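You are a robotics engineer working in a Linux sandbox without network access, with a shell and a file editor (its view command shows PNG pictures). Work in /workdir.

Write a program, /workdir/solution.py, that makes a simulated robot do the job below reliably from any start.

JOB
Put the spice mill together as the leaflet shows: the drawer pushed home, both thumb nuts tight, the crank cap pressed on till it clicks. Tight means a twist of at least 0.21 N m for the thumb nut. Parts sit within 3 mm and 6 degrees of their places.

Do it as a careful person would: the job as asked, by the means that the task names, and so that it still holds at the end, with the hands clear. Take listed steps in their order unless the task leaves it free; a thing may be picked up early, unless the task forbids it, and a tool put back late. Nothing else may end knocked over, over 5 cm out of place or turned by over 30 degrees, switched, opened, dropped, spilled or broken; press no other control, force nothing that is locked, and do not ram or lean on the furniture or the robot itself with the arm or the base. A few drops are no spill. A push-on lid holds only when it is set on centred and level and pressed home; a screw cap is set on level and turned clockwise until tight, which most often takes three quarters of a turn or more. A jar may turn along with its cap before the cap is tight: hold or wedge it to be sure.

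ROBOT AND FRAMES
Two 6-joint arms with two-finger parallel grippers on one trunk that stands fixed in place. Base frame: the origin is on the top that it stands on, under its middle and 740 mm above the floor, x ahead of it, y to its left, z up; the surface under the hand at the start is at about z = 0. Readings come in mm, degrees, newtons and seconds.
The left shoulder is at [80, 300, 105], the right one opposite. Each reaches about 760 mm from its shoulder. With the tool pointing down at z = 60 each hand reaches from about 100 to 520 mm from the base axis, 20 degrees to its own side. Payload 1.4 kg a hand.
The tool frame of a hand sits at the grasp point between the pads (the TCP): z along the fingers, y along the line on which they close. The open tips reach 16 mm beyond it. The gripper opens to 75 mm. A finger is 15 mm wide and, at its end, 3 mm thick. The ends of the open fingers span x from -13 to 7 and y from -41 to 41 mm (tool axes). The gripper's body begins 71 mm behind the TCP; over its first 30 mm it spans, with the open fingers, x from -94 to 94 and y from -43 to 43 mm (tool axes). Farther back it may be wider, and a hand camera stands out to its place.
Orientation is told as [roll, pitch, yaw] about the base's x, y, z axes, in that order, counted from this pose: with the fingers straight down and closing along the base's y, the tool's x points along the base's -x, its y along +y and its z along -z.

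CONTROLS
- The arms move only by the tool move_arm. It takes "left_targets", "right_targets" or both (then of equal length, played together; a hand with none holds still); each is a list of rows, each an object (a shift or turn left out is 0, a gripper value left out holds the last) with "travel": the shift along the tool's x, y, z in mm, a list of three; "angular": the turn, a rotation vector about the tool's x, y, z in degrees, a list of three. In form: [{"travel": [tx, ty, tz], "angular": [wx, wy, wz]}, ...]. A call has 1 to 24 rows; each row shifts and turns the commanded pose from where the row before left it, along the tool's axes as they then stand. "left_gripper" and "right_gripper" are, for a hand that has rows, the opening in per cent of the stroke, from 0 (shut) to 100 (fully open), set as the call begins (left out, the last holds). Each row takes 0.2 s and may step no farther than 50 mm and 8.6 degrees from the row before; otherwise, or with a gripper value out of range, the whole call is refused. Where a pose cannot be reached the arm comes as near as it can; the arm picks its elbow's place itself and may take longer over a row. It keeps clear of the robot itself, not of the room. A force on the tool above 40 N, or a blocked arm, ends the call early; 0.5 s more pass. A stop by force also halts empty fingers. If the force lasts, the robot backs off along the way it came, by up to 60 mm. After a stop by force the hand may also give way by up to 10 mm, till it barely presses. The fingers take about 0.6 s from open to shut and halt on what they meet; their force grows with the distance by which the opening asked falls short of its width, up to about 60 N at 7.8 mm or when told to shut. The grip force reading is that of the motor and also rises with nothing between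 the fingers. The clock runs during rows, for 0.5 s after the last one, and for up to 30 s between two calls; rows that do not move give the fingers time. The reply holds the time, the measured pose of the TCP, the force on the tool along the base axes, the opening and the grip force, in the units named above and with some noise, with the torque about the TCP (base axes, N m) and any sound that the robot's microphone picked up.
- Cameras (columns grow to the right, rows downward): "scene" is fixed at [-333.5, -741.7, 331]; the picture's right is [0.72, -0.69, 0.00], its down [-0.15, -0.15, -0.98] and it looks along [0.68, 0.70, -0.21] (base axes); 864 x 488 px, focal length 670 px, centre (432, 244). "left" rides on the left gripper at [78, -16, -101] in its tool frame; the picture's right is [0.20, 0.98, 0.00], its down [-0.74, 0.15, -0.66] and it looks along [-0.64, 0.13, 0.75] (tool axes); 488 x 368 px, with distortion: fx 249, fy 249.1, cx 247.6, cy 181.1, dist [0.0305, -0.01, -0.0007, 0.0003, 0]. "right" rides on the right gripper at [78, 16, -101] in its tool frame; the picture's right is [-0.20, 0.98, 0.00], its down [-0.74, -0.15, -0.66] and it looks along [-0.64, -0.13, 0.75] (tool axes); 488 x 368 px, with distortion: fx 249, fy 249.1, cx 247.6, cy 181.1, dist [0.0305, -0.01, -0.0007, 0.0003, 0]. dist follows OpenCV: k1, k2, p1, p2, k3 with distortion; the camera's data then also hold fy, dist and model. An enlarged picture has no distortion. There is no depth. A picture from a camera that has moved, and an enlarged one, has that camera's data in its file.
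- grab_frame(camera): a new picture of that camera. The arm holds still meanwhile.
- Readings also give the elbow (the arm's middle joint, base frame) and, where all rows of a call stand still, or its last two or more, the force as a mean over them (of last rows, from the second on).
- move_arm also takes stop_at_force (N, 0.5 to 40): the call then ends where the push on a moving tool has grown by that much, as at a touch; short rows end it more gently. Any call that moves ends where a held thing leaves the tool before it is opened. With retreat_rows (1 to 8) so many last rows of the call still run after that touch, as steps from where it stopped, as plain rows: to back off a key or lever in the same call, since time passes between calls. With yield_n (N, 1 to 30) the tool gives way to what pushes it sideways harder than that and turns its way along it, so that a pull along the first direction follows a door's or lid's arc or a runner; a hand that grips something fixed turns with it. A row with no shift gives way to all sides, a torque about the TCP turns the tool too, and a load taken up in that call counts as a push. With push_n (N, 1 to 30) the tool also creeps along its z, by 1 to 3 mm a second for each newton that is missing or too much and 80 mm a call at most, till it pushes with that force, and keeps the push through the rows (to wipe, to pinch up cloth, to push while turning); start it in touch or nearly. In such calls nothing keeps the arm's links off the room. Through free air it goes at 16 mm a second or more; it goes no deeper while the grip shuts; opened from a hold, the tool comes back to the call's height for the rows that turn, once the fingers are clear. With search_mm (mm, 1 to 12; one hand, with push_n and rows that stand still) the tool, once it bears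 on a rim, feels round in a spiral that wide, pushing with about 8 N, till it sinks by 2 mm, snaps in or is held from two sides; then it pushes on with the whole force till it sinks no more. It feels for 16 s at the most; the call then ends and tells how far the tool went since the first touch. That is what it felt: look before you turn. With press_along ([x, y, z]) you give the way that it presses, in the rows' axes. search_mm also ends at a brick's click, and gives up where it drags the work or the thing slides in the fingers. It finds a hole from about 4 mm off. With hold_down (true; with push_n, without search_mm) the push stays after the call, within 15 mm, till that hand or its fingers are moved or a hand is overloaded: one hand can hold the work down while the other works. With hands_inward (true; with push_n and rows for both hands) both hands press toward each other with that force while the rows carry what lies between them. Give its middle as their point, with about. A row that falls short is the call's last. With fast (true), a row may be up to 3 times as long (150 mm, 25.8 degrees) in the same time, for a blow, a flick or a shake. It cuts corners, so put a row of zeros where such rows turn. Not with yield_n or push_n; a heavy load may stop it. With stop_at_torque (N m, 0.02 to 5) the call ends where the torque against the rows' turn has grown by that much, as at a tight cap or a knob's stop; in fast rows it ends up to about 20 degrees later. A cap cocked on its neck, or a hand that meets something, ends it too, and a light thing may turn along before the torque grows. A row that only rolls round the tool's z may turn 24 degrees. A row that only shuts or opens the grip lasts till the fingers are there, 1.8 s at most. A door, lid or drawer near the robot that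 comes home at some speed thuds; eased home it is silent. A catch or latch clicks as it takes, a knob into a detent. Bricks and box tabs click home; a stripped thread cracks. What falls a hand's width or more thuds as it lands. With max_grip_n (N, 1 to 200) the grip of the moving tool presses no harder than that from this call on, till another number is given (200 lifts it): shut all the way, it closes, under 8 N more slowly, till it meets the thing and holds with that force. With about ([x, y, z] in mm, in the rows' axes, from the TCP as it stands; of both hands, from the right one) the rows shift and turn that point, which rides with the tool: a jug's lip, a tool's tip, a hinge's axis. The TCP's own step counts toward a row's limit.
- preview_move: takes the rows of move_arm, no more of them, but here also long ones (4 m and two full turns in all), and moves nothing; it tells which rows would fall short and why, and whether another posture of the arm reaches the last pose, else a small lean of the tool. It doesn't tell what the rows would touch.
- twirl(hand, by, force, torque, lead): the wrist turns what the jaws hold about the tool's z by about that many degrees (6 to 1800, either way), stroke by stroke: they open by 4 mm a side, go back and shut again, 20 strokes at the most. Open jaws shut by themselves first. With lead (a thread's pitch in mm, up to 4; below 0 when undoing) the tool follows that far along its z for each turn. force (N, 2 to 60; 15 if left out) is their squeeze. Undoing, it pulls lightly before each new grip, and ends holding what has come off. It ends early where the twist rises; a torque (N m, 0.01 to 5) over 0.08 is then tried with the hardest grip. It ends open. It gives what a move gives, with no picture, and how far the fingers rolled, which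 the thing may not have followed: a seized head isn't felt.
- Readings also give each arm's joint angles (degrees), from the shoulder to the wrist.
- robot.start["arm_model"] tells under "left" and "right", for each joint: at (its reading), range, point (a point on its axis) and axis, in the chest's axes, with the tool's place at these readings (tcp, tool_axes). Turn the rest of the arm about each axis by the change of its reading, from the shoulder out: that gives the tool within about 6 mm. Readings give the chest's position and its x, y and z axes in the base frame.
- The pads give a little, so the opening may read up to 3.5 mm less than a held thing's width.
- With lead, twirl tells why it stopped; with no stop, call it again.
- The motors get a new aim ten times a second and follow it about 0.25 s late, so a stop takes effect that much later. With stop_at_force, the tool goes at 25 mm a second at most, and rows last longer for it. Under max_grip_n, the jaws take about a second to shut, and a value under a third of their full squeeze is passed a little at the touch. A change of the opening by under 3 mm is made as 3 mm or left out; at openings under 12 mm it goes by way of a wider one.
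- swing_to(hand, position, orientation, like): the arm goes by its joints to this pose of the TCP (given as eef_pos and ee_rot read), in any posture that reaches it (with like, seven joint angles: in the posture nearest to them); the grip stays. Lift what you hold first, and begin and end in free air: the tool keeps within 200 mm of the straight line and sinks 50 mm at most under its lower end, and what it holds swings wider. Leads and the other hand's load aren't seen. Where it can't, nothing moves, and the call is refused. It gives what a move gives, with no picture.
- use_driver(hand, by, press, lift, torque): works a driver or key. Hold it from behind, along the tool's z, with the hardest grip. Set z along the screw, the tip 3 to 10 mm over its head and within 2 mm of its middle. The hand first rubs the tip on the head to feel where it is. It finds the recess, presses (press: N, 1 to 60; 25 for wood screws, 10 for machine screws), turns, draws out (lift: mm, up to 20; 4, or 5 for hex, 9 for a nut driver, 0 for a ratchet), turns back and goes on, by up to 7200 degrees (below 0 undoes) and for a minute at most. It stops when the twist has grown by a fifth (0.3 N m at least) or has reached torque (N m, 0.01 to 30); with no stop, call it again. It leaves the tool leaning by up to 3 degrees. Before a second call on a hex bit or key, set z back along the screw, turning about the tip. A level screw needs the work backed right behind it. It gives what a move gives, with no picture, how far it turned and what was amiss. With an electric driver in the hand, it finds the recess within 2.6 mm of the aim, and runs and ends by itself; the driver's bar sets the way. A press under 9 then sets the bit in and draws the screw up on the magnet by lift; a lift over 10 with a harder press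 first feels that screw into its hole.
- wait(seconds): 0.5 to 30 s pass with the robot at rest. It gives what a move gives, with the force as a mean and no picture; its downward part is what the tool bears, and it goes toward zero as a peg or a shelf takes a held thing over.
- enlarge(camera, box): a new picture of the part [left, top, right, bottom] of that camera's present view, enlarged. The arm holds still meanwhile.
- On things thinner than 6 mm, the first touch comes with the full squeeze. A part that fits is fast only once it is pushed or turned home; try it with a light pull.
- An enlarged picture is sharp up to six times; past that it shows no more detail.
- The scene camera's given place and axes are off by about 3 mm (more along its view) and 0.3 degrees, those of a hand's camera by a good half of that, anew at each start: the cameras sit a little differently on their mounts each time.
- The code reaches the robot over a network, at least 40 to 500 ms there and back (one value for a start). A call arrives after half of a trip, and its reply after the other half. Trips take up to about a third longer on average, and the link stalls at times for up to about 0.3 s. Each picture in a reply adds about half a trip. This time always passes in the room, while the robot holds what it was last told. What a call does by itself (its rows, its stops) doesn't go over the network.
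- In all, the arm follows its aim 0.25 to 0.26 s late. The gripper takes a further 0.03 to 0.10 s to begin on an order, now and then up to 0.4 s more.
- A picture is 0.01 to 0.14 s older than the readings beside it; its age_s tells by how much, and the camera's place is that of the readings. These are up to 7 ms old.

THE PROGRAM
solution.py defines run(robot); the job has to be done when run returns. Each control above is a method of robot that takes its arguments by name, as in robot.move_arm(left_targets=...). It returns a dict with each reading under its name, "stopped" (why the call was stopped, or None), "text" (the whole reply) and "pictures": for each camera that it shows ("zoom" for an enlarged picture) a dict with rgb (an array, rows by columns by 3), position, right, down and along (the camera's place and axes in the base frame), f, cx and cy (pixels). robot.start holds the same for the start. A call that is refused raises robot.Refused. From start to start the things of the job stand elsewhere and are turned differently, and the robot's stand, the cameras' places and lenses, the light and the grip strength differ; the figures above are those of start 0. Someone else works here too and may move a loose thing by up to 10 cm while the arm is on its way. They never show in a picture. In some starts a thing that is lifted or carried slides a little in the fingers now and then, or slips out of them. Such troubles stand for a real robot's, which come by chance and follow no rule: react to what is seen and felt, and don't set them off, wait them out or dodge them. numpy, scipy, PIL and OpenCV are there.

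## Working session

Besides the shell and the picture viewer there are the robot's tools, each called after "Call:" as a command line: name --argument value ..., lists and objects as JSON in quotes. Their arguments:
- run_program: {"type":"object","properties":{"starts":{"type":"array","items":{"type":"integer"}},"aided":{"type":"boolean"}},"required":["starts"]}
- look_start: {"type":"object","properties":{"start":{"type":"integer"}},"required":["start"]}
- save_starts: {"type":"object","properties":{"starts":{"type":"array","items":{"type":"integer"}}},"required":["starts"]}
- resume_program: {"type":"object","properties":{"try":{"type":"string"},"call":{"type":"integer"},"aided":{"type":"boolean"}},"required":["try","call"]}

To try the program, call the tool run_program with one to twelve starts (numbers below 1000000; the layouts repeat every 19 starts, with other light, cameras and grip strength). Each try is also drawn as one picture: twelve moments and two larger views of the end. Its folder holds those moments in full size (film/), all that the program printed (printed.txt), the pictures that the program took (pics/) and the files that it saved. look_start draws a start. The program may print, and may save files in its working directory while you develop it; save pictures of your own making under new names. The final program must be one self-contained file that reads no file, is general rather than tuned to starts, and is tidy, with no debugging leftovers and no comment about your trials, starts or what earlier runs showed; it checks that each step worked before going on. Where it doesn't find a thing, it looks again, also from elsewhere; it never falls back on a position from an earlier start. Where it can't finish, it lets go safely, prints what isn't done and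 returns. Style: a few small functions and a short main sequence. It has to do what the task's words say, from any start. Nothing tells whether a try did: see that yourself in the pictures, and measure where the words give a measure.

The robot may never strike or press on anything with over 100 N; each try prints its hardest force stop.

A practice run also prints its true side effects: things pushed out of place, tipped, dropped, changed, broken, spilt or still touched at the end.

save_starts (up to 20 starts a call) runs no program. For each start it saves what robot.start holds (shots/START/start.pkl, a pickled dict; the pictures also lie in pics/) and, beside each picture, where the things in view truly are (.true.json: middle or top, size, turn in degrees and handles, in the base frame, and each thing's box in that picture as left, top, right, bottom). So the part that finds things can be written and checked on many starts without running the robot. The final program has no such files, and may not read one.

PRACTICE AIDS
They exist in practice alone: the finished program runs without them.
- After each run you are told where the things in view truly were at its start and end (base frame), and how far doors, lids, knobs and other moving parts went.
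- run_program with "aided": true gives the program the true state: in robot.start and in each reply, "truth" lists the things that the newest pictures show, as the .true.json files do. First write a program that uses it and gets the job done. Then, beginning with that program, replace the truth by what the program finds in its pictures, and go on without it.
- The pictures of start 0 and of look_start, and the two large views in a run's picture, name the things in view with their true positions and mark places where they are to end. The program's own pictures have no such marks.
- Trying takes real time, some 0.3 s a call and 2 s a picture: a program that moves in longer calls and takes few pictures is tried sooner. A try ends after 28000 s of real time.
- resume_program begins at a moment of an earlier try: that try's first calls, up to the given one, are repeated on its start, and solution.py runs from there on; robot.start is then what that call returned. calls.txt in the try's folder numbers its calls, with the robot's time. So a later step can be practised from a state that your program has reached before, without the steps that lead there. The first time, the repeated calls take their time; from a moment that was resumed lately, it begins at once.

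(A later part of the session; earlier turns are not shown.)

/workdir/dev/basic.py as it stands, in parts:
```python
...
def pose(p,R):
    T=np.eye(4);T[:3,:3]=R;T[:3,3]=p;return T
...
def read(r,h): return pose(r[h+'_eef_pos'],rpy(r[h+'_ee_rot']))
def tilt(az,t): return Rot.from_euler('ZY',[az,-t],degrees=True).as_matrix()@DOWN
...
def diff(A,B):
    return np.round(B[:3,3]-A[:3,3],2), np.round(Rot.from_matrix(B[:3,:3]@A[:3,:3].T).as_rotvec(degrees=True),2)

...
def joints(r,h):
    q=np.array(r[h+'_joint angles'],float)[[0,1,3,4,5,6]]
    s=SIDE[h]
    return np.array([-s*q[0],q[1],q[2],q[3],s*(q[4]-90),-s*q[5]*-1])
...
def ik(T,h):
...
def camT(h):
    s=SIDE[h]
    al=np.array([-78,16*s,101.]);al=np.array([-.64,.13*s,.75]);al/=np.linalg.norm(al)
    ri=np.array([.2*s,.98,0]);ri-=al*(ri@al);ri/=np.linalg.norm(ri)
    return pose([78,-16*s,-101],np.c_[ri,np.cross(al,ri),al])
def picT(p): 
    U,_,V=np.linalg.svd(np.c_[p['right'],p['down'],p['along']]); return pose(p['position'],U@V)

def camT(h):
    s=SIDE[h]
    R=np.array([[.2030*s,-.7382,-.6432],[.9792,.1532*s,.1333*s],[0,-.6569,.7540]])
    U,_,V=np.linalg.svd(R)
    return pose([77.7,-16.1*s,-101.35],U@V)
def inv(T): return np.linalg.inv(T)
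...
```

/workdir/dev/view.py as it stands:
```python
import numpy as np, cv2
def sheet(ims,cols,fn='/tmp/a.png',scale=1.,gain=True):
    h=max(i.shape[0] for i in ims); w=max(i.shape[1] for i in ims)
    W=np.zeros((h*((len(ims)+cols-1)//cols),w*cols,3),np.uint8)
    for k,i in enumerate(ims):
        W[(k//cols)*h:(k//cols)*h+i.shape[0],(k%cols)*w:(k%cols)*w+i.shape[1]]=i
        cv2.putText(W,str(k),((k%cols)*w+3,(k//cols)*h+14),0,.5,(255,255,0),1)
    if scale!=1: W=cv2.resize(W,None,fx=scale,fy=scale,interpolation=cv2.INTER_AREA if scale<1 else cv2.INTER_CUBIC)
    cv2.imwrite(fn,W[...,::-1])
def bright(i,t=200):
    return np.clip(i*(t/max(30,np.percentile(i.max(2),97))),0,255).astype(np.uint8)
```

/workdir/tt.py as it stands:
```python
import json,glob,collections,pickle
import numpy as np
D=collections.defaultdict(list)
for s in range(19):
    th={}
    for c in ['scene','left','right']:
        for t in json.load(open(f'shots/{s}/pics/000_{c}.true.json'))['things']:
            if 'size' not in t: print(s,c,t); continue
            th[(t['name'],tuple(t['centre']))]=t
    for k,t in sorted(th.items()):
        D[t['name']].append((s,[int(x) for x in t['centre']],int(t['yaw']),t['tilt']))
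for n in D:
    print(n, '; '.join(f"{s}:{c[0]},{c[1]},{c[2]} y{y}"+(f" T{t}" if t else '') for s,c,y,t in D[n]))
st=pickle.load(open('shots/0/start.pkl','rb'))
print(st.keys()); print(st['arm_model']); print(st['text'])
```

```bash
cd /workdir
cat > dev/vis0.py <<'E'
import numpy as np, cv2
from scipy.spatial import ConvexHull
from basic import *
def box(x0,x1,y0,y1,z0,z1):
    return np.array([(x,y,z) for x in (x0,x1) for y in (y0,y1) for z in (z0,z1)],float)
def lathe(*rz,at=(0,0),n=40):
    a=np.arange(n)*2*np.pi/n
    return np.concatenate([np.c_[at[0]+r*np.cos(a),at[1]+r*np.sin(a),np.full(n,z)] for r,z in rz])
def cyl(r,z0,z1,at=(0,0)): return lathe((r,z0),(r,z1),at=at)
def apply(T,P): return P@T[:3,:3].T+T[:3,3]
class Shape:
    def __init__(s,solids,bores=(),step=2.):
        s.V=np.concatenate(list(solids)+list(bores)); s.pieces=list(solids)
        s.solids,s.bores=[],[]; rows=[]; base=0
        for k,pts in enumerate(list(solids)+list(bores)):
            bore=k>=len(solids); H=ConvexHull(pts); eq=H.equations
            (s.bores if bore else s.solids).append(np.unique(eq.round(6)+0.,axis=0))
            for i,nb in enumerate(H.neighbors):
                for c,j in enumerate(nb):
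                    cos=eq[i,:3]@eq[j,:3]
                    if i<j and cos<(.9 if bore else .99999):
                        a,b=np.delete(H.simplices[i],c); n=max(1,round(np.linalg.norm(pts[a]-pts[b])/step))
                        rows+=[(a+base,b+base,(m+.5)/n,*eq[i,:3],*eq[j,:3],bore) for m in range(n)]
            base+=len(pts)
        E=np.array(rows); s.E=E; s.setV(s.V)
        d=s.dist(s.P); E=E[abs(d)<.05]; s.E=E; s.setV(s.V)
        s.n1,s.n2,s.bore=E[:,3:6],E[:,6:9],E[:,9]>0; s.sharp=(s.n1*s.n2).sum(1)<.9
    def pts(s,V):
        A,B=V[s.E[:,0].astype(int)],V[s.E[:,1].astype(int)]
        return A+(B-A)*s.E[:,2:3],(B-A)/np.linalg.norm(B-A,axis=1)[:,None]
    def setV(s,V): s.P,s.D=s.pts(V)
    def dist(s,P):
        f=lambda pl:(P@pl[:,:3].T+pl[:,3]).max(1)
        d=np.min([f(p) for p in s.solids],0)
        for b in s.bores: d=np.maximum(d,-f(b))
        return d
    def blocks(s,eye,P):
        def span(pl,grow):
            a=pl[:,:3]@eye+pl[:,3]-grow; b=(P-eye)@pl[:,:3].T+1e-12; t=-a/b
            return np.where(b<0,t,0).max(1).clip(0),np.where(b>0,t,1).min(1).clip(None,1)
        holes=[span(b,.12) for b in s.bores]; hit=np.zeros(len(P),bool)
        for pl in s.solids:
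            t0,t1=span(pl,-.12)
            for _ in holes[:2]:
                for h0,h1 in holes: t0=np.where((h0<=t0)&(h1>t0),h1,t0)
            hit|=t0<t1
        return hit
    def outline(s,eye):
        v=eye-s.P; f1,f2=(v*s.n1).sum(1)>0,(v*s.n2).sum(1)>0
        i=np.flatnonzero(s.bore|(f1!=f2)|(s.sharp&f1))
        return i[~s.blocks(eye,s.P[i])]
class View:
    def __init__(s,p):
        s.T=picT(p); s.f=np.array([p['f'],p.get('fy',p['f'])]); s.c=np.array([p['cx'],p['cy']])-.5
        rgb=p['rgb']
        if 'dist' in p:
            K=np.array([[s.f[0],0,s.c[0]],[0,s.f[1],s.c[1]],[0,0,1]]); rgb=cv2.undistort(rgb,K,np.array(p['dist'],float))
        s.rgb=rgb; s.size=np.array(rgb.shape[1::-1])
        L=np.log(cv2.GaussianBlur(rgb.astype(np.float32),(0,0),.9)+25)
        s.gx=cv2.Scharr(L,-1,1,0)/32; s.gy=cv2.Scharr(L,-1,0,1)/32
    def project(s,P):
        C=(P-s.T[:3,3])@s.T[:3,:3]; return C[...,:2]/C[...,2:].clip(1)*s.f+s.c
    def inside(s,uv,m=3): return ((uv>m)&(uv<s.size-1-m)).all(-1)
    def response(s,uv,n):
        m=uv.astype(np.float32); gx,gy=(cv2.remap(g,m,None,cv2.INTER_LINEAR) for g in (s.gx,s.gy))
        nx,ny=n[:,0,None,None],n[:,1,None,None]
        return np.linalg.norm(gx*nx+gy*ny,axis=2)-.7*np.linalg.norm(gy*nx-gx*ny,axis=2)
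    def normals(s,P,D):
        uv=s.project(P); t=s.project(P+D*.1)-uv; t/=np.linalg.norm(t,axis=1)[:,None]+1e-9
        return uv,np.c_[-t[:,1],t[:,0]]
    def snap(s,P,D,reach):
        uv,n=s.normals(P,D); k=np.arange(-int(2*reach+2),int(2*reach+2)+1)
        g=s.response(uv[:,None]+k[None,:,None]*n[:,None],n)
        mid=g[:,1:-1]; peak=(mid>g[:,:-2])&(mid>=g[:,2:])&(mid>.008)
        sc=peak*mid/(mid.clip(0)+.03)*np.exp(-.5*(k[1:-1]/reach)**2); j=sc.argmax(1); r=np.arange(len(j))
        a,b,c=g[r,j],g[r,j+1],g[r,j+2]
        off=k[j+1]+.5*(a-c)/np.minimum(a-2*b+c,-1e-9)
        w=peak[r,j]*b/(abs(b)+.03)
        return uv+off.clip(-99,99)[:,None]*n,n,w
def twist(x,c):
    R=Rot.from_rotvec(x[3:]).as_matrix(); return pose(x[:3]+c-R@c,R)
def edges(view,shape,T,others=()):
    eye=view.T[:3,3]; i=shape.outline(apply(inv(T),eye)); P=apply(T,shape.P[i])
    ok=view.inside(view.project(P))
    for sh,X in others: ok&=~sh.blocks(apply(inv(X),eye),apply(inv(X),P))
    return i[ok]
def fit(views,shape,T,reaches=(6,4,2.5,1.5,1),others=(),sig=(30,30,30,.3,.3,.3),mid=(0,0,0)):
    c=apply(T,np.array(mid,float)); x=np.zeros(6); W=np.diag(1/np.square(sig))
    for reach in reaches:
        X=twist(x,c)@T; obs=[]
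        for v in views:
            i=edges(v,shape,X,others)
            if len(i): obs.append((v,i,*v.snap(apply(X,shape.P[i]),shape.D[i]@X[:3,:3].T,reach)))
        if not obs: return T,0,None
        def res(x):
            X=twist(x,c)@T
            return np.concatenate([((v.project(apply(X,shape.P[i]))-uv)*n).sum(1) for v,i,uv,n,w in obs])
        w0=np.concatenate([o[4] for o in obs]); r=res(x)
        J=np.array([(res(x+d)-r)/d.sum() for d in np.diag([.01]*3+[1e-4]*3)]).T
        for _ in range(4):
            w=w0/(1+(r/(.6*reach))**2)**2/4
            dx=-np.linalg.solve(J.T@(J*w[:,None])+W,J.T@(w*r)+W@x); x+=dx; r=r+J@dx
    return twist(x,c)@T,np.mean(w0*np.exp(-.5*r**2)),obs
def slide(v,shape,T,reach,others=(),step=1):
    i=edges(v,shape,T,others)
    if len(i)<20: return 0,T
    i=i[::max(1,len(i)//250)]; P=apply(T,shape.P[i]); uv,n=v.normals(P,shape.D[i]@T[:3,:3].T)
    k=np.arange(-reach,reach+1,step); S=np.stack(np.meshgrid(k,k),-1).reshape(-1,2)
    g=v.response(uv[:,None]+S,n).clip(0); sc=cv2.GaussianBlur((g/(g+.03)).mean(0).reshape(len(k),-1),(0,0),1).ravel(); b=sc.argmax()
    ray=lambda u:v.T[:3,:3]@np.r_[(u-v.c)/v.f,1]
    a,bb=ray(uv.mean(0)),ray(uv.mean(0)+S[b]); w=np.cross(a,bb)/np.linalg.norm(a)/np.linalg.norm(bb)
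    return sc[b],twist(np.r_[0,0,0,w],v.T[:3,3])@T
def draw(v,items,k=1,gain=True):
    from view import bright
    im=cv2.resize(bright(v.rgb) if gain else v.rgb,None,fx=k,fy=k,interpolation=cv2.INTER_CUBIC)
    for sh,T in items:
        for u in (v.project(apply(T,sh.P[edges(v,sh,T)]))+.5)*k-.5: im[int(round(u[1])),int(round(u[0]))]=(255,0,255)
    return im
E
cat > dev/mill0.py <<'E'
from vis0 import *
MP=dict(tx0=-55,tx1=55,ty=65,tz0=61,tz1=71,bx0=-94,bx1=60,by=70,bz0=2,bz1=12,wx0=-50,wx1=50,wy0=30,wy1=61,ry=48,rr=3,rz=175,hr=8,sr=3,sx=15.5,lx0=-51,lx1=-35.5,ly=34.5)
def millparts(p):
    class o: pass
    o.__dict__ if 0 else [setattr(o,k,v) for k,v in p.items()]
    return [box(o.tx0,o.tx1,-o.ty,o.ty,o.tz0,o.tz1),box(o.bx0,o.bx1,-o.by,o.by,o.bz0,o.bz1),box(o.wx0,o.wx1,o.wy0,o.wy1,o.bz1,o.tz0),box(o.wx0,o.wx1,-o.wy1,-o.wy0,o.bz1,o.tz0),
      cyl(o.rr,o.tz1,o.rz,(0,o.ry)),cyl(o.rr,o.tz1,o.rz,(0,-o.ry)),box(o.lx0,o.lx1,-o.ly,o.ly,o.tz1-1,o.tz1+.04)],[cyl(o.hr,o.tz0,o.tz1),cyl(o.sr,o.tz0,o.tz1,(o.sx,0)),cyl(o.sr,o.tz0,o.tz1,(-o.sx,0))]
E
cat > /tmp/t.py <<'E'
import sys; sys.path.insert(0,'dev')
from mill0 import *
from view import *
sh=Shape(*millparts(MP))
M=pose([387,-40,0],np.eye(3))
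for run in ('004_start3','004_start14'):
    d=pickle.load(open(f'runs/{run}/data.pkl','rb')); out=[]; ims=[]
    t0=time.time()
    for i,x in enumerate(d):
        vs=[View(p) for p in x['pics']]; v=vs[0]
        c=[]
        for roll in (-4,-2,0,2,4):
            T0=twist(np.r_[0,0,0,v.T[:3,2]*np.radians(roll)],v.T[:3,3])@M
            s,T=slide(v,sh,T0,30)
            c.append((s,T))
        c.sort(key=lambda a:-a[0])
        f=[fit(vs[:1],sh,T,(3,2,1.5),mid=(0,0,70))[:2] for s,T in c[:2]]
        T=max(f,key=lambda a:a[1])[0]
        T,s,_=fit(vs,sh,T,(3,2,1.5,1,1),mid=(0,0,70))
        out.append((T,s))
        E=M@inv(T); R=read(x['r'],x['h'])
        if i%6==0: print(i,round(s,2),*diff(R,E@R),joints(x['r'],x['h'])); ims.append(draw(vs[1],[(sh,T)]))
    print(time.time()-t0,np.sort([s for T,s in out]).round(2)[::5])
    pickle.dump(out,open(f'runs/{run}/fit.pkl','wb'))
sheet(ims[:9],3)
E
python3 /tmp/t.py
```

```text
0 0.59 [-10.9  -12.96   4.8 ] [-1.32 -3.34 -1.82] [-64.3 -14.2 104.9  50.3  23.7  32.6]
6 0.61 [-10.51 -16.17   1.26] [-1.75 -3.25 -2.3 ] [-60.6   3.1  74.7  76.2  16.   22.2]
12 0.61 [-13.16 -15.83  -3.85] [-0.96 -1.18 -1.22] [-82.9  20.7  71.4  83.2  48.8  91.1]
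18 0.62 [ -3.42 -11.54   8.29] [-0.4  -4.98 -2.01] [-30.8  11.1  69.7  78.5 -21.8 -58. ]
24 0.61 [ -5.16 -11.56   6.4 ] [-1.25 -4.37 -1.88] [-42.8  23.8  50.   83.7 -10.3 -44.5]
30 0.6 [-7.45 -9.51  8.7 ] [-0.9  -4.63 -1.81] [-47.1 -26.3 114.2  43.9   0.   -6.9]
36 0.61 [-11.09 -11.92   6.47] [-1.42 -3.42 -1.82] [-65.1 -26.6 112.   49.   21.8  15.7]
42 0.62 [-2.8  -6.7   6.21] [ 0.01 -5.76 -1.72] [-19.7   8.4  84.1  66.7 -41.1 -48. ]
48 0.63 [ 5.02 -8.53 -8.22] [-2.48 -2.19 -0.44] [ 63.6  -7.3  86.6  77.4 -23.6 -66.7]
54 0.62 [ 4.69 -6.96 -6.64] [-2.12 -1.25 -0.37] [ 46.2  -6.8  90.7  65.3 -10.1 -15.3]
60 0.61 [ 7.4  -7.45 -5.22] [-2.02 -1.87 -0.24] [ 61.6  -9.7 101.4  61.2 -28.1 -25.5]
66 0.59 [ 3.93 -4.37 -9.21] [-2.2  -1.03 -0.71] [ 38.8 -25.5  99.9  67.6   0.9 -14.2]
72 0.59 [ 6.44 -6.15 -6.51] [-2.33 -1.46 -0.8 ] [ 59.7 -29.4 110.7  59.2 -22.8 -27.5]
78 0.61 [ 8.67 -6.22 -2.85] [-2.26 -2.34 -0.59] [ 80.4 -27.3 121.4  55.2 -46.7 -43.5]
84 0.59 [ 0.7   0.99 -0.06] [-2.06  1.24  0.34] [ -0.5   3.7  87.2  83.9  41.6 103.7]
59.22990942001343 [0.55 0.58 0.58 0.59 0.59 0.59 0.59 0.6  0.6  0.61 0.61 0.61 0.61 0.62
 0.62 0.62 0.63 0.63]
0 0.6 [-3.28 -1.01 -4.07] [-1.13 -1.34 -0.02] [-49.8  11.3  66.1  75.5   4.6   8.5]
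6 0.59 [-1.69 -2.13 -3.9 ] [-0.94 -1.26 -0.05] [-63.9  -1.2  92.9  58.9  22.7  39.6]
12 0.6 [-2.85 -2.54  2.61] [ 0.65 -0.68  0.13] [-26.9   3.7  84.7  62.3 -31.3 -45. ]
18 0.61 [-1.74 -2.55 -5.51] [-1.01 -1.13  0.1 ] [-74.8   7.1  73.3  81.1  28.3  62. ]
24 0.58 [-3.13 -3.46 -3.82] [-0.96 -1.42 -0.19] [-53.   -9.1 102.7  45.7   8.8  -2.7]
30 0.61 [-2.38 -4.26 -1.74] [-0.62 -1.07 -0.1 ] [-55.  -21.3 118.   34.1  12.4  16.3]
36 0.63 [-2.27 -2.52 -1.41] [-0.59 -0.94  0.25] [-41.6 -22.6 102.5  58.8  -6.9 -21.9]
42 0.62 [-2.57 -2.44 -5.56] [-1.11 -1.61 -0.32] [-60.   -2.5  89.4  64.3  13.4  45.6]
48 0.55 [ 0.86  0.84 -5.65] [-1.38 -0.97  1.69] [ 17.1 -35.5 128.3  45.8  25.4  42.8]
54 0.55 [ 5.35 -4.03 -5.9 ] [-3.62  0.41  0.31] [ 76.8  18.8  86.2  79.2 -52.8 -81.9]
60 0.6 [-0.48 -3.28 -7.6 ] [-3.14 -0.57  2.12] [ 65.1  -7.   89.6  74.3 -28.3 -45.9]
66 0.57 [ 1.46 -1.   -8.1 ] [-2.95 -1.    1.6 ] [ 45.6 -36.7 129.7  36.4  -8.3  -5.7]
72 0.57 [ 0.48 -0.94 -1.91] [-0.96 -0.58  1.71] [ 14.9 -14.9  99.5  70.9  26.   56.5]
78 0.58 [ 0.15  0.22 -2.77] [-0.49 -1.13  1.72] [  8.   -8.2 101.5  65.6  38.9  35.7]
84 0.58 [ 0.83 -1.33 -2.98] [-0.87 -0.29  1.86] [21.2 -5.9 83.1 81.3 20.1 28.2]
48.431517601013184 [0.53 0.54 0.55 0.57 0.57 0.58 0.58 0.58 0.58 0.59 0.59 0.59 0.6  0.6
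 0.6  0.61 0.61 0.62]
```

View /tmp/a.png

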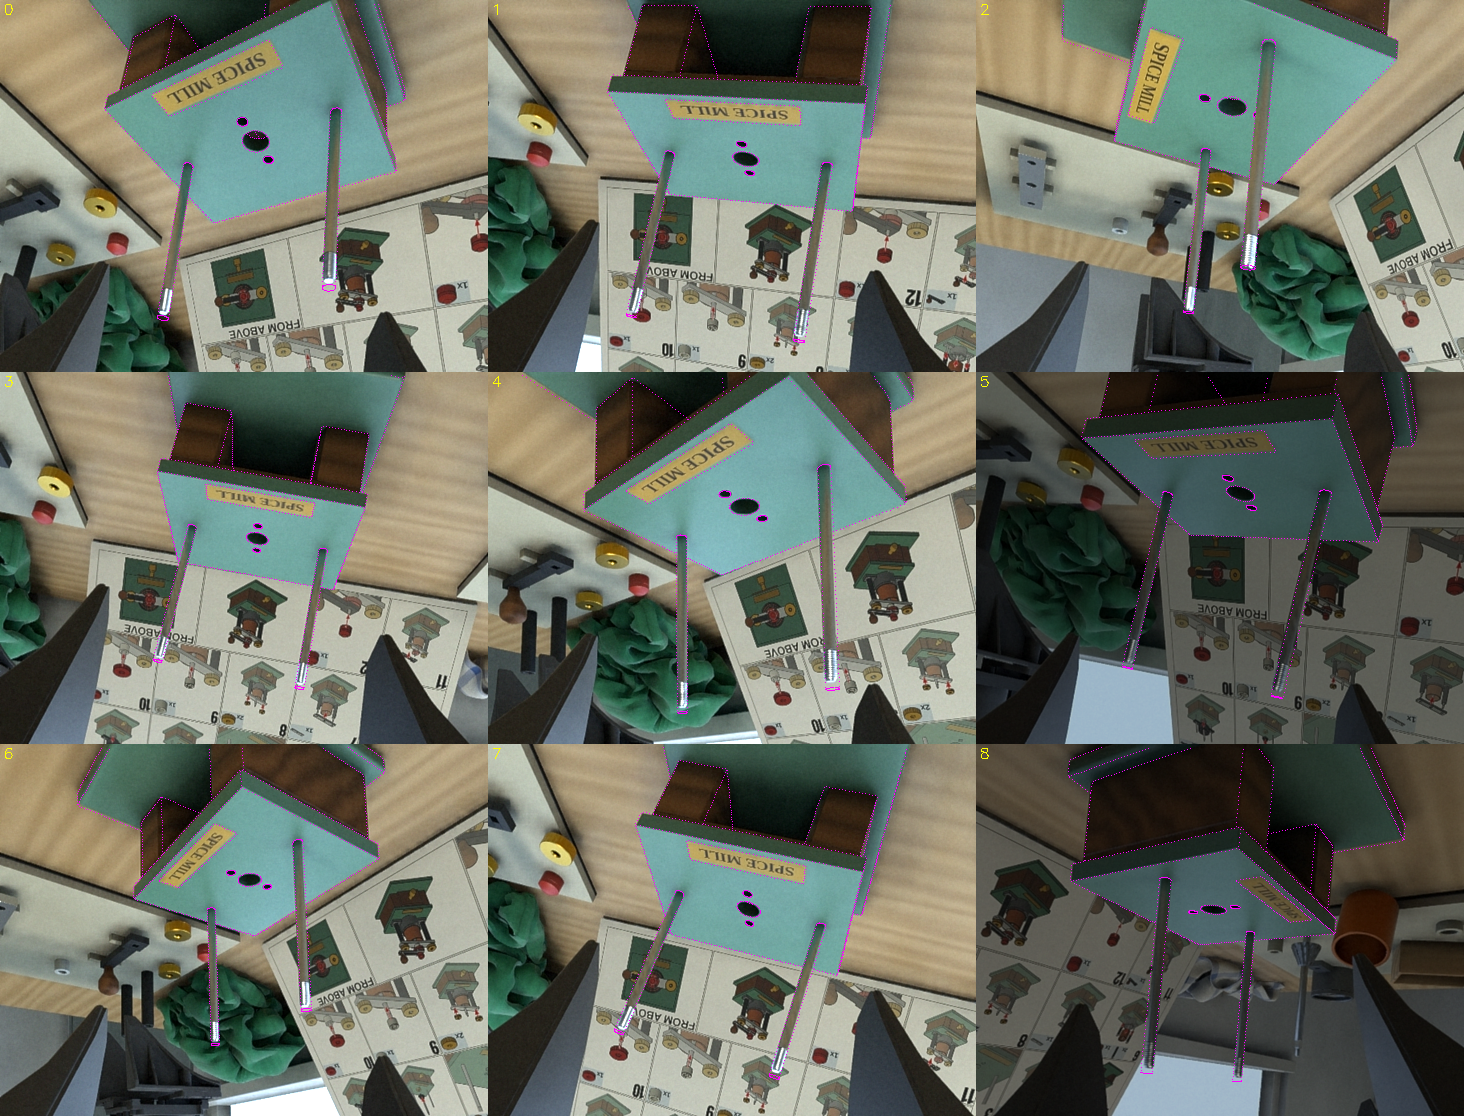

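```bash
cd /workdir; cat > dev/metro.py <<'E'
from vis0 import *
def bundle(fn,P,fixed,groups,reaches=(4,3,2,1.5,1,1),mid=(0,0,0),prior=3.,others=None):
    """groups: list of [views,T]; fits shape parameters P and each group's pose"""
    P=dict(P); keys=[k for k in P if k not in fixed]
    for reach in reaches:
        sh=Shape(*fn(P)); dV=[]
        for k in keys:
            a,b=fn({**P,k:P[k]+.01}); dV.append((sh.pts(np.concatenate(list(a)+list(b)))[0]-sh.P)/.01)
        dV=np.array(dV); G=[]
        for gi,g in enumerate(groups):
            T=g[1]; c=apply(T,np.array(mid,float)); J=[];R=[];W=[]
            for v in g[0]:
                i=edges(v,sh,T,others[gi] if others else ())
                if not len(i): continue
                X=apply(T,sh.P[i]); uv,n,w=v.snap(X,sh.D[i]@T[:3,:3].T,reach); u0=v.project(X)
                g3=np.array([((v.project(X+d)-u0)*n).sum(1)/.01 for d in np.eye(3)*.01]).T
                J.append(np.c_[g3,np.cross(X-c,g3),np.einsum('knj,nj->nk',dV[:,i],g3@T[:3,:3])]); R.append(((u0-uv)*n).sum(1)); W.append(w)
            G.append([np.concatenate(J),np.concatenate(R),np.concatenate(W),c,np.zeros(6)])
        tot=np.zeros(len(keys))
        for it in range(4):
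            H=np.eye(len(keys))/prior**2; b=tot/prior**2; S=[]
            for J,r,w0,c,x in G:
                w=w0/(1+(r/(.6*reach))**2)**2; A=J.T@(J*w[:,None]); g=J.T@(w*r); Ai=np.linalg.inv(A[:6,:6]+np.diag([1e-2]*3+[30]*3))
                H+=A[6:,6:]-A[6:,:6]@Ai@A[:6,6:]; b+=g[6:]-A[6:,:6]@Ai@g[:6]; S.append((Ai,A[:6,6:],g[:6]))
            dp=-np.linalg.solve(H,b); tot+=dp
            for g,(Ai,B,gg) in zip(G,S):
                dx=-Ai@(gg+B@dp); g[4]=g[4]+dx; g[1]=g[1]+g[0]@np.r_[dx,dp]
        for g,x in zip(groups,G): g[1]=twist(x[4],x[3])@g[1]
        for k,d in zip(keys,tot): P[k]+=d
    sd=np.sqrt(np.diag(np.linalg.inv(H)))
    print(' '.join(f'{k}={P[k]:.2f}'+(f'(±{s:.2f})' if s>.1 else '') for k,s in zip(keys,sd)),'med res',np.median(abs(np.concatenate([g[1][g[2]>.3] for g in G]))).round(3))
    return P
E
cat > /tmp/t.py <<'E'
import sys; sys.path.insert(0,'dev')
from mill0 import *
from metro import *
groups=[]
for run in ('004_start3','004_start14'):
    d=pickle.load(open(f'runs/{run}/data.pkl','rb')); f=pickle.load(open(f'runs/{run}/fit.pkl','rb'))
    groups+=[[[View(x['pics'][1])],T] for x,(T,s) in zip(d,f)]
P=bundle(millparts,{**MP,'rz':173},['tz1','ry'],groups,mid=(0,0,70))
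pickle.dump((P,[g[1] for g in groups]),open('dev/millfit.pkl','wb'))
E
time python3 /tmp/t.py
```

```text
tx0=-54.99 tx1=54.76 ty=65.89 tz0=61.27 bx0=-94.37 bx1=60.83 by=71.35 bz0=2.25 bz1=10.22 wx0=-51.38 wx1=51.38 wy0=30.46 wy1=61.72 rr=2.74 rz=173.72 hr=7.04 sr=2.59 sx=15.50 lx0=-50.75 lx1=-36.58 ly=35.23 med res 0.204
real	0m10.750s
user	0m11.086s
sys	0m1.108s
```

```bash
cd /workdir; cat > dev/armfit.py <<'E'
import sys; sys.path.insert(0,'/workdir/dev')
from vis0 import *
from scipy.optimize import least_squares
np.set_printoptions(precision=2,suppress=True,linewidth=170)
def chain(q,h):
    a=np.radians(q); b=np.array([60,300.*SIDE[h],105]); R1=rz(a[0]); y=R1[:,1]
    p1=b+R1@[20,0,0]; p2=p1+R1@ry(a[1])@[0,0,L1]; p3=p2+R1@ry(a[1]+a[2]-BEND)@[0,0,L2]
    R=R1@ry(a[1]+a[2]+a[3]); p4=p3+R@[0,0,L3]; R5=R@rx(-a[4])@rz(-a[5])
    return np.array([b,p1,p2,p3,p4,p4]),np.array([[0,0,1],y,y,y,-R[:,0],-R5[:,2]]),pose(p4+R5@[OFF,0,L4],R5)
def torque(q,h):
    P,A,T=chain(q,h)
    ms=[(1.47,(P[1]+P[2])/2,2),(.98,(P[2]+P[3])/2,3),(.47,(P[3]+P[4])/2,4),(.4,P[4]+T[:3,2]*15,5),(.6,apply(T,np.array([-35,0,-85.])),6)]
    t=np.zeros(6)
    for m,c,k in ms:
        for j in range(k): t[j]+=np.cross(c-P[j],[0,0,-9.81*m])@A[j]/1000
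    return t
def load():
    P,Ts=pickle.load(open('/workdir/dev/millfit.pkl','rb')); k=0; out={}
    for run in ('004_start3','004_start14'):
        d=pickle.load(open(f'/workdir/runs/{run}/data.pkl','rb'))
        for x in d:
            h=x['h']; C=picT(x['pics'][1]); X=inv(Ts[k])@C; X[2,3]+=1; k+=1
            out.setdefault((run,h),[]).append((ik(C@inv(camT(h)),h),X,ik(x['cmd'],h)))
    return out
if __name__=='__main__':
  D=load(); pickle.dump(D,open('/workdir/dev/armdata.pkl','wb'))
  for (run,h),L in D.items():
    tau=np.array([torque(q,h) for q,X,c in L]); M=pose([387.5,-40,0],np.eye(3))
    print(run,h)
    for mode in ('off','off+k','off+k+b','off+k+b+base'):
        def res(p):
            r=[]
            for (q,X,c),t in zip(L,tau):
                qq=q+p[:6]+('k' in mode)*p[12:18]*t+('+b' in mode)*p[18:24]*np.tanh(t/.05)
                E=inv(fk(qq,h)@camT(h)@twist(np.r_[p[6:9],np.radians(p[9:12])],np.zeros(3)))@twist(np.r_[p[24:27],np.radians(p[27:30])]*('base' in mode),M[:3,3])@M@X
                r.append(np.r_[E[:3,3],Rot.from_matrix(E[:3,:3]).as_rotvec(degrees=True)*4])
            return np.r_[np.ravel(r),p/np.r_[[3]*6,[2]*3,[.2]*3,[2]*6,[1]*6,[3]*3,[1]*3]*.4]
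        s=least_squares(res,np.zeros(30),loss='soft_l1'); p=s.x; r=s.fun[:-30].reshape(-1,6)
        print(' ',mode,'rms',r.std(0)/[1,1,1,4,4,4],'off',p[:6],'cam',p[6:12])
        if 'k' in mode: print('     k',p[12:18],'b',p[18:24],'base',p[24:])
E
time python3 dev/armfit.py
```

```text
004_start3 left
  off rms [1.84 2.89 0.8  0.29 0.21 0.38] off [-2.04 -1.14  1.81 -4.11  0.8  -0.92] cam [-5.56  2.73 -7.18 -0.26  0.62  1.04]
  off+k rms [1.71 2.53 0.73 0.3  0.2  0.41] off [-2.04 -1.41  4.96 -4.33  0.81 -0.92] cam [-5.65  2.66 -6.9  -0.36  0.61  1.04]
     k [ 0.    0.04 -0.59  0.39  0.72  6.94] b [0. 0. 0. 0. 0. 0.] base [0. 0. 0. 0. 0. 0.]
  off+k+b rms [1.68 2.52 0.74 0.28 0.19 0.42] off [-2.04 -1.22  4.57 -3.19  0.79 -0.91] cam [-5.62  2.57 -6.86 -0.41  0.61  1.04]
     k [-0.    0.04 -0.61  0.47 -0.01  0.09] b [-0.   -0.13  0.44 -1.16  0.19  0.63] base [0. 0. 0. 0. 0. 0.]
  off+k+b+base rms [0.65 0.45 0.39 0.08 0.12 0.08] off [-1.03 -0.05 -0.51 -3.23 -0.09 -2.53] cam [-0.22  1.57 -1.98  0.1   0.02  0.04]
     k [ 0.    0.04  0.09  0.12  0.06 -0.  ] b [-0.   -0.01 -0.06 -0.3   0.1   0.13] base [ 7.44 -4.07 -1.65 -0.2   0.71 -1.21]
004_start3 right
  off rms [0.8  1.66 0.67 0.1  0.14 0.1 ] off [ 0.4   0.61 -0.4   1.38 -2.06  0.22] cam [-2.07  0.76  3.16 -0.38 -0.19 -0.1 ]
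  off+k rms [0.72 1.56 0.64 0.13 0.14 0.1 ] off [ 0.41  0.67 -1.85  1.43 -2.08  0.21] cam [-2.11  0.45  3.26 -0.37 -0.18 -0.09]
     k [-0.   -0.01  0.25  0.09 -0.12  0.86] b [0. 0. 0. 0. 0. 0.] base [0. 0. 0. 0. 0. 0.]
  off+k+b rms [0.72 1.56 0.63 0.12 0.14 0.1 ] off [ 0.4   0.52 -1.61  1.39 -2.08  0.22] cam [-2.09  0.45  3.27 -0.37 -0.18 -0.09]
     k [-0.   -0.01  0.24  0.1  -0.29  0.02] b [ 0.    0.18 -0.17  0.03  0.05  0.06] base [0. 0. 0. 0. 0. 0.]
  off+k+b+base rms [0.49 0.41 0.46 0.06 0.12 0.07] off [-0.07  0.07 -0.17  1.45 -1.61 -0.05] cam [-2.33  2.4   1.12 -0.18 -0.03  0.04]
     k [0.   0.03 0.05 0.29 0.28 0.02] b [ 0.    0.19 -0.02  0.    0.04  0.09] base [-5.5  -3.28 -1.65  0.17  0.88 -0.33]
004_start14 left
  off rms [0.73 1.01 0.49 0.09 0.12 0.13] off [-0.46 -0.55  0.62 -0.88  0.34  0.46] cam [-1.18 -0.51 -1.54 -0.12  0.07  0.09]
  off+k rms [0.72 0.91 0.44 0.1  0.11 0.13] off [-0.46 -0.67  1.02 -0.92  0.34  0.45] cam [-1.19 -0.86 -1.17 -0.23  0.05  0.08]
     k [ 0.    0.03 -0.1   0.3   0.51  3.66] b [0. 0. 0. 0. 0. 0.] base [0. 0. 0. 0. 0. 0.]
  off+k+b rms [0.7  0.9  0.45 0.1  0.1  0.13] off [-0.46 -0.59  0.91 -0.71  0.35  0.45] cam [-1.18 -0.93 -1.15 -0.24  0.05  0.08]
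     k [-0.    0.03 -0.1   0.32  0.24  0.05] b [ 0.   -0.07  0.1  -0.19  0.07  0.34] base [0. 0. 0. 0. 0. 0.]
  off+k+b+base rms [0.55 0.47 0.38 0.08 0.1  0.06] off [-0.25 -0.12 -0.81 -0.36  0.14  0.15] cam [ 0.43 -0.8   0.36 -0.07 -0.14 -0.14]
     k [0.   0.03 0.1  0.15 0.11 0.01] b [-0.   -0.01 -0.09 -0.08  0.07  0.14] base [ 1.93 -1.44  0.21 -0.01  0.28 -0.31]
004_start14 right
  off rms [0.84 1.57 0.7  0.1  0.2  0.12] off [-0.24  0.65 -0.42  1.22  0.1   2.8 ] cam [ 0.85 -0.63 -0.01 -0.33 -0.27 -0.28]
  off+k rms [0.72 1.45 0.61 0.12 0.21 0.12] off [-0.22  0.56 -2.64  1.27  0.11  2.78] cam [ 0.68 -0.93 -0.08 -0.2  -0.3  -0.31]
     k [-0.    0.03  0.4  -0.03 -0.56  0.16] b [0. 0. 0. 0. 0. 0.] base [0. 0. 0. 0. 0. 0.]
  off+k+b rms [0.63 1.45 0.57 0.11 0.2  0.12] off [-0.23  0.58 -2.43  1.15  0.12  2.78] cam [ 0.74 -0.86 -0.05 -0.24 -0.29 -0.3 ]
     k [-0.    0.03  0.41 -0.19 -0.94  0.  ] b [ 0.   -0.01 -0.26  0.22  0.13  0.05] base [0. 0. 0. 0. 0. 0.]
  off+k+b+base rms [0.47 0.44 0.45 0.07 0.13 0.07] off [-0.65  0.31  0.1   0.72  0.57  2.54] cam [-0.05  0.09 -1.57 -0.06 -0.09 -0.1 ]
     k [-0.    0.05  0.07  0.33  0.23  0.01] b [-0.   -0.    0.01  0.13  0.11  0.09] base [-5.48 -3.24 -5.71  0.09  1.07 -0.27]
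real	0m43.878s
user	0m43.855s
sys	0m0.184s
```

```bash
cd /workdir; cat > dev/armfit2.py <<'E'
from armfit import *
D=pickle.load(open('/workdir/dev/armdata.pkl','rb'))
def bfk(Q,h,dl=np.zeros(4)):
    a=np.radians(Q); r=lambda ax,t:Rot.from_rotvec(np.eye(3)[ax]*t[:,None]).as_matrix()
    R1=r(2,a[:,0]); p=np.array([60,300.*SIDE[h],105])+R1@[20+dl[0],0,0]+R1@r(1,a[:,1])@[0,0,L1+dl[1]]+R1@r(1,a[:,1]+a[:,2]-BEND)@[0,0,L2+dl[2]]
    R=R1@r(1,a[:,1]+a[:,2]+a[:,3]); p=p+R@[0,0,L3+dl[3]]; R=R@r(0,-a[:,4])@r(2,-a[:,5])
    T=np.tile(np.eye(4),(len(Q),1,1)); T[:,:3,:3]=R; T[:,:3,3]=p+R@[OFF,0,L4]; return T
G=dict(off=[3]*6,cam=[2]*3+[.3]*3,k=[1]*6,b=[.5]*6,bxyz=[5]*3,btilt=[1]*2,len=[5]*4,scale=[2],gear=[2]*6,dirn=[.3]*6,sin=[1]*12)
for (run,h),L in D.items():
    Q=np.array([l[0] for l in L]); X=np.array([l[1] for l in L]); Cq=np.array([l[2] for l in L]); tau=np.array([torque(q,h) for q in Q]); M=pose([387.5,-40,0],np.eye(3))
    print(run,h)
    for mode in ('off cam k bxyz','off cam k bxyz btilt','off cam k len','off cam k gear','off cam k sin','off cam k bxyz btilt len scale','off cam k bxyz btilt b dirn','off cam k bxyz btilt gear'):
        keys=mode.split(); sig=np.concatenate([G[k] for k in keys])
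        def un(p):
            o={k:np.zeros(len(v)) for k,v in G.items()}; i=0
            for k in keys: o[k]=p[i:i+len(G[k])]; i+=len(G[k])
            return o
        def res(p):
            o=un(p); qq=Q+o['off']+o['k']*tau+o['b']*np.tanh(tau/.05)+o['gear']/100*(Q-Q.mean(0))+o['dirn']*np.tanh((Cq-Q)/.1)+o['sin'][:6]*np.sin(np.radians(Q))+o['sin'][6:]*np.cos(np.radians(Q))
            Y=X.copy(); Y[:,:3,3]=(Y[:,:3,3]-[0,0,72])*(1+o['scale']/100)+[0,0,72]
            E=inv(twist(np.r_[o['bxyz'],np.radians(o['btilt']),0],np.array([60,300.*SIDE[h],0]))@bfk(qq,h,o['len'])@camT(h)@twist(np.r_[o['cam'][:3],np.radians(o['cam'][3:])],np.zeros(3)))@M@Y
            return np.r_[np.c_[E[:,:3,3],Rot.from_matrix(E[:,:3,:3]).as_rotvec(degrees=True)*4].ravel(),p/sig*.4]
        s=least_squares(res,np.zeros(len(sig)),loss='soft_l1'); r=s.fun[:-len(sig)].reshape(-1,6)
        print('  cost %.1f'%s.cost,r.std(0)/[1,1,1,4,4,4],*[f'{k}{v}'.replace('  ',' ') for k,v in un(s.x).items() if k in keys and (k not in ('off','cam','k') or mode=='off cam k bxyz btilt')])
E
time python3 dev/armfit2.py
```

```text
004_start3 left
  cost 50.5 [0.85 1.16 0.53 0.09 0.15 0.09] bxyz[-19.43 -6.49 -2.18]
  cost 26.2 [0.65 0.46 0.4  0.08 0.13 0.09] off[ 0.17 -0.04 -0.67 -3.54 -0.1 -2.51] cam[-0.19 1.45 -1.86 0.14 0.01 0.06] k[0.  0.05 0.11 0.08 0.45 0.67] bxyz[-14.65 -2.99 -1.14] btilt[ 0.18 -0.74]
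  cost 157.0 [1.51 2.33 0.7  0.28 0.2  0.37] len[-10.02  0.19  3.   6.28]
  cost 160.5 [1.54 2.37 0.71 0.29 0.17 0.37] gear[ -1.1 -13.85 -1.18 -2.82 -1.5  -0.58]
  cost 152.1 [1.51 2.29 0.69 0.32 0.16 0.33] sin[-0.95 -7.92 1.64 -2.84 -0.96 -0.46 -0.22 -3.43 0.73 0.2 -1.73 -0.02]
  cost 25.7 [0.65 0.43 0.38 0.08 0.12 0.09] bxyz[-9.59 -8.12 -1.51] btilt[ 0.18 -0.74] len[-1.46 -3.18 -3.37 -0.2 ] scale[-1.18]
  cost 17.6 [0.54 0.41 0.24 0.08 0.08 0.07] b[-0.  0.01 -0.01 -0.07 0.13 0.1 ] bxyz[-14.39 -3.16 -0.93] btilt[-0.04 -0.92] dirn[-0.15 -0.03 -0.01 -0.02 -0.03 -0.04]
  cost 23.9 [0.63 0.43 0.35 0.09 0.11 0.09] bxyz[-13.91 -4.  -1.27] btilt[-0.1 -0.96] gear[-0.62 -1.62 -0.05 -0.56 -1.62 -0.1 ]
004_start3 right
  cost 49.7 [0.69 1.25 0.56 0.11 0.14 0.08] bxyz[ 4.24 4.23 -5.12]
  cost 20.9 [0.49 0.42 0.46 0.08 0.12 0.07] off[ 0.28 0.24 -0.36 1.5 -1.6 -0.01] cam[-2.18 2.47 1.11 -0.18 -0.08 0.07] k[0.  0.04 0.07 0.26 0.45 0.47] bxyz[ 7.04 1.36 -2.73] btilt[-0.17 -0.88]
  cost 51.7 [0.68 1.3  0.58 0.1  0.14 0.1 ] len[ 5.49 0.96 -0.03 -0.86]
  cost 57.5 [0.63 1.47 0.58 0.12 0.13 0.09] gear[-0.04 3.87 0.84 1.64 0.64 -0.17]
  cost 56.1 [0.59 1.43 0.58 0.13 0.13 0.09] sin[ 0.07 1.22 0.6  0.57 0.25 -0.18 0.23 0.83 -0.69 -0.75 0.25 -0.09]
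  cost 20.3 [0.47 0.42 0.46 0.07 0.12 0.07] bxyz[ 6.27 0.45 -4.07] btilt[-0.13 -0.94] len[-0.65 0.38 1.38 -1.75] scale[0.25]
  cost 14.8 [0.4  0.43 0.37 0.07 0.09 0.05] b[-0.  0.19 0.  -0.  0.08 0.08] bxyz[ 7.45 2.11 -2.04] btilt[ 0.01 -1.1 ] dirn[-0.15 -0.03 -0.03 -0.02 -0.02 -0.03]
  cost 19.7 [0.47 0.42 0.46 0.07 0.12 0.07] bxyz[ 7.1  1.24 -2.47] btilt[-0.02 -1.08] gear[-0.35 2.11 -0.01 0.37 -0.43 -0.06]
004_start14 left
  cost 23.8 [0.52 0.63 0.41 0.08 0.11 0.07] bxyz[-5.2 -1.1 -1.84]
  cost 20.4 [0.54 0.47 0.38 0.08 0.1  0.07] off[ 0.07 -0.12 -0.93 -0.44 0.14 0.15] cam[ 0.4 -0.81 0.42 -0.05 -0.14 -0.15] k[-0.  0.03 0.11 0.14 0.4  0.58] bxyz[-3.73 -0.36 -1.72] btilt[-0.01 -0.31]
  cost 32.9 [0.57 0.77 0.48 0.1  0.11 0.12] len[-3.86 -2.46 0.66 -0.81]
  cost 37.9 [0.66 0.87 0.46 0.1  0.1  0.13] gear[-0.36 -3.98 -0.6 -0.28 -0.73 -0.24]
  cost 37.5 [0.65 0.87 0.45 0.11 0.1  0.14] sin[-0.14 -2.28 -0.57 0.21 -0.57 -0.17 -0.16 -0.01 0.37 0.31 -0.06 0.06]
  cost 19.4 [0.52 0.45 0.38 0.07 0.1  0.07] bxyz[-0.23 -3.53 -3.79] btilt[-0.11 -0.4 ] len[-1.62 -2.68 -1.68 -3.05] scale[-0.86]
  cost 16.0 [0.45 0.43 0.34 0.08 0.08 0.06] b[-0.  -0.  -0.02 -0.02 0.09 0.14] bxyz[-3.59 -0.55 -1.68] btilt[-0.07 -0.37] dirn[-0.09 -0.04 -0.03 -0.02 0.01 -0.03]
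  cost 18.5 [0.52 0.44 0.37 0.08 0.09 0.07] bxyz[-3.67 -0.2 -1.71] btilt[-0.27 -0.56] gear[-0.64 1.68 -0.15 0.36 -1.15 -0.2 ]
004_start14 right
  cost 58.1 [0.7  1.34 0.56 0.1  0.2  0.11] bxyz[ 3.28 2.89 -0.24]
  cost 23.3 [0.53 0.45 0.47 0.07 0.14 0.07] off[-0.38 0.33 0.2  0.69 0.56 2.53] cam[-0.15 -0.13 -1.39 0.  -0.09 -0.1 ] k[0.  0.06 0.07 0.48 0.68 0.26] bxyz[6.82 1.86 0.54] btilt[-0.02 -1.17]
  cost 55.8 [0.65 1.31 0.56 0.1  0.2  0.11] len[-1.99 -0.11 5.2 -1.9 ]
  cost 59.2 [0.71 1.35 0.61 0.1  0.2  0.12] gear[-0.06 1.3  0.86 1.38 0.2 -0.27]
  cost 57.3 [0.68 1.33 0.61 0.1  0.2  0.1 ] sin[-0.12 0.65 0.49 0.34 -0.23 -0.28 0.01 -0.3 -0.6 -0.84 -0.06 -0.24]
  cost 22.6 [0.52 0.44 0.46 0.07 0.14 0.08] bxyz[ 7.86 2.84 -0.85] btilt[ 0.  -1.18] len[-1.34 -1.18 0.18 -1.87] scale[-0.41]
  cost 13.5 [0.38 0.41 0.31 0.07 0.08 0.05] b[-0.  -0.02 0.01 0.13 0.16 -0.02] bxyz[7.2 1.96 0.05] btilt[-0.02 -1.19] dirn[-0.15 -0.04 -0.03 -0.03 -0.03 -0.03]
  cost 22.3 [0.52 0.44 0.46 0.07 0.13 0.07] bxyz[6.37 1.67 1.24] btilt[ 0.04 -1.24] gear[-0.23 1.03 -0.03 0.59 -1.02 -0.08]
real	0m4.922s
user	0m6.114s
sys	0m0.044s
```

```bash
cd /workdir; cat > dev/armfit3.py <<'E'
from armfit import *
D=pickle.load(open('/workdir/dev/armdata.pkl','rb'))
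def rot(ax,t):
    T=np.tile(np.eye(4),(len(t),1,1)); T[:,:3,:3]=Rot.from_rotvec(np.eye(3)[ax]*t[:,None]).as_matrix(); return T
tr=lambda *p:pose(p,np.eye(3))
def gfk(Q,h,e):
    a=np.radians(Q); E=[twist(np.r_[x[:3],np.radians(x[3:])],np.zeros(3)) for x in e]
    return tr(60,300*SIDE[h],60)@E[0]@rot(2,a[:,0])@tr(20,0,45)@E[1]@rot(1,a[:,1])@tr(0,0,L1)@E[2]@rot(1,a[:,2]-BEND)@tr(0,0,L2)@E[3]@rot(1,a[:,3]+BEND)@tr(0,0,L3)@E[4]@rot(0,-a[:,4])@E[5]@rot(2,-a[:,5])@tr(OFF,0,L4)@camT(h)@E[6]
for (run,h),L in D.items():
    Q=np.array([l[0] for l in L]); X=np.array([l[1] for l in L]); Cq=np.array([l[2] for l in L]); tau=np.array([torque(q,h) for q in Q]); M=pose([387.5,-40,0],np.eye(3))
    print(run,h)
    for st,sr in ((.1,1.5),(1.5,1.5)):
        sg=np.tile([st]*3+[sr]*3,(7,1)); sg[6]=[1.5]*3+[.2]*3; sig=np.r_[sg.ravel(),[.3]*18]
        def res(p):
            qq=Q+p[42:48]*tau+p[48:54]*np.tanh(tau/.05)+p[54:60]*np.tanh((Cq-Q)/.1)
            E=inv(gfk(qq,h,p[:42].reshape(7,6)))@M@X
            return np.r_[np.c_[E[:,:3,3],Rot.from_matrix(E[:,:3,:3]).as_rotvec(degrees=True)*4].ravel(),p/sig*.4]
        s=least_squares(res,np.zeros(len(sig)),loss='soft_l1'); r=s.fun[:-len(sig)].reshape(-1,6)
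        print('  cost %.1f'%s.cost,r.std(0)/[1,1,1,4,4,4]); e=s.x[:42].reshape(7,6)
        print('    rot',*e[:,3:].round(1)); 
        if st>1: print('    tra',*e[:,:3].round(1)); print('   ',*s.x[42:].reshape(3,6))
E
time python3 dev/armfit3.py | sed 's/  */ /g'
```

```text
004_start3 left
 cost 60.0 [0.91 0.82 0.49 0.11 0.08 0.09]
 rot [ 0.1 -1.5 -1.4] [-0.2 0.7 0.8] [-0.3 -0.1 -0.3] [-0.4 -0.2 -0.3] [-0.3 -3.7 0.1] [-0.3 0.1 1.9] [0.1 0.1 0.3]
 cost 19.5 [0.54 0.39 0.22 0.09 0.08 0.06]
 rot [ 0.2 -1.1 0. ] [-0.1 0.1 0. ] [-0.1 -0.7 -0.1] [-0.1 -2.4 -0.2] [-0.1 -1. 0.1] [-0.1 0. 2.4] [ 0.1 -0. 0.1]
 tra [-13.7 -2.5 -0.5] [-0. -0. -0.4] [ 0.2 -0. -0.2] [ 0.3 -0. -0.6] [-0.8 0. 0.7] [-0.8 1. -1.5] [-0.5 0.9 -1.2]
 [0. 0.05 0.12 0.11 0.47 0. ] [ 0. 0. -0.03 -0.06 0.14 0.11] [-0.15 -0.03 -0.02 -0.03 -0.03 -0.03]
004_start3 right
 cost 26.3 [0.44 0.71 0.49 0.09 0.09 0.06]
 rot [-0.4 -0.6 -0.1] [ 0.1 -0.3 0. ] [-0.1 -0.5 0.1] [-0.2 -1.7 0.1] [0.9 3.1 0.1] [ 0.9 -0.2 -0.2] [-0.2 0. 0.2]
 cost 14.4 [0.36 0.42 0.34 0.06 0.08 0.05]
 rot [-0.1 -0.9 0.1] [0.1 0.3 0. ] [-0.1 0.4 0.1] [-0.1 1. 0. ] [0.8 0.3 0.1] [ 0.8 -0.1 -0. ] [-0.2 -0. 0.1]
 tra [ 5.3 0.8 -1. ] [ 0.3 0.2 -1. ] [-0. 0.2 0.3] [-0.1 0.2 1.1] [ 0.6 0.2 -0.7] [ 0.6 0.3 -0.1] [-2.3 1.8 1.4]
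 [-0. 0.02 -0.05 0.31 0.26 0. ] [-0. 0.18 0.02 0.02 0.1 0.08] [-0.17 -0.02 -0.03 -0.03 -0.04 -0.04]
004_start14 left
 cost 19.6 [0.5 0.48 0.36 0.08 0.09 0.07]
 rot [-0.2 -0.6 -0.4] [-0.1 0.3 0.3] [-0.3 -0.2 -0.1] [-0.1 1.3 0.1] [-0.2 -2.3 0.1] [-0.2 0.1 -0.4] [-0. -0.1 -0. ]
 cost 15.3 [0.4 0.41 0.33 0.07 0.08 0.06]
 rot [-0.2 -0.4 -0. ] [-0. 0.4 -0. ] [-0.2 -0.8 -0. ] [-0.1 -0.2 0.1] [-0.1 -0.3 0.1] [-0.1 0. -0.2] [-0. -0.1 -0.1]
 tra [-3.2 -0.8 -1.2] [-0.9 0.1 -1.1] [ 0.3 0.1 -0.3] [-0.1 0.1 0. ] [ 0.1 0.1 -1.5] [ 0.1 -0.4 0.3] [ 0.3 -0.6 -0.1]
 [-0. 0.02 0.08 0.05 0.41 0.01] [-0. 0.01 -0.03 -0.01 0.09 0.17] [-0.09 -0.04 -0.03 -0.02 0. -0.03]
004_start14 right
 cost 22.7 [0.49 0.61 0.39 0.09 0.1 0.06]
 rot [-0.3 -0.8 -0.2] [-0.1 0.1 -0.5] [ 0. -1. -0.1] [-0.1 -1.9 0. ] [-0.3 3. -0.1] [-0.3 -0.2 -2.6] [-0.1 -0. -0. ]
 cost 12.9 [0.33 0.39 0.31 0.06 0.08 0.05]
 rot [-0. -1.1 -0.2] [ 0. 0.7 -0.3] [-0. 0.5 -0. ] [-0.1 0.7 -0.1] [-0.4 -0.1 -0. ] [-0.4 -0.1 -2.6] [-0. -0. -0.1]
 tra [ 5.8 1.2 -0.3] [-0.6 0.3 -0.4] [0. 0.3 0.9] [-0. 0.3 1.2] [ 0.6 0.3 -0.1] [ 0.6 0. -0.7] [ 0.3 -0.2 -1.2]
 [ 0. 0.04 -0.04 0.29 0.17 0. ] [-0. -0.02 0.02 0.14 0.15 0.01] [-0.16 -0.04 -0.03 -0.03 -0.03 -0.04]
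real	0m3.565s
user	0m6.866s
sys	0m0.046s
```

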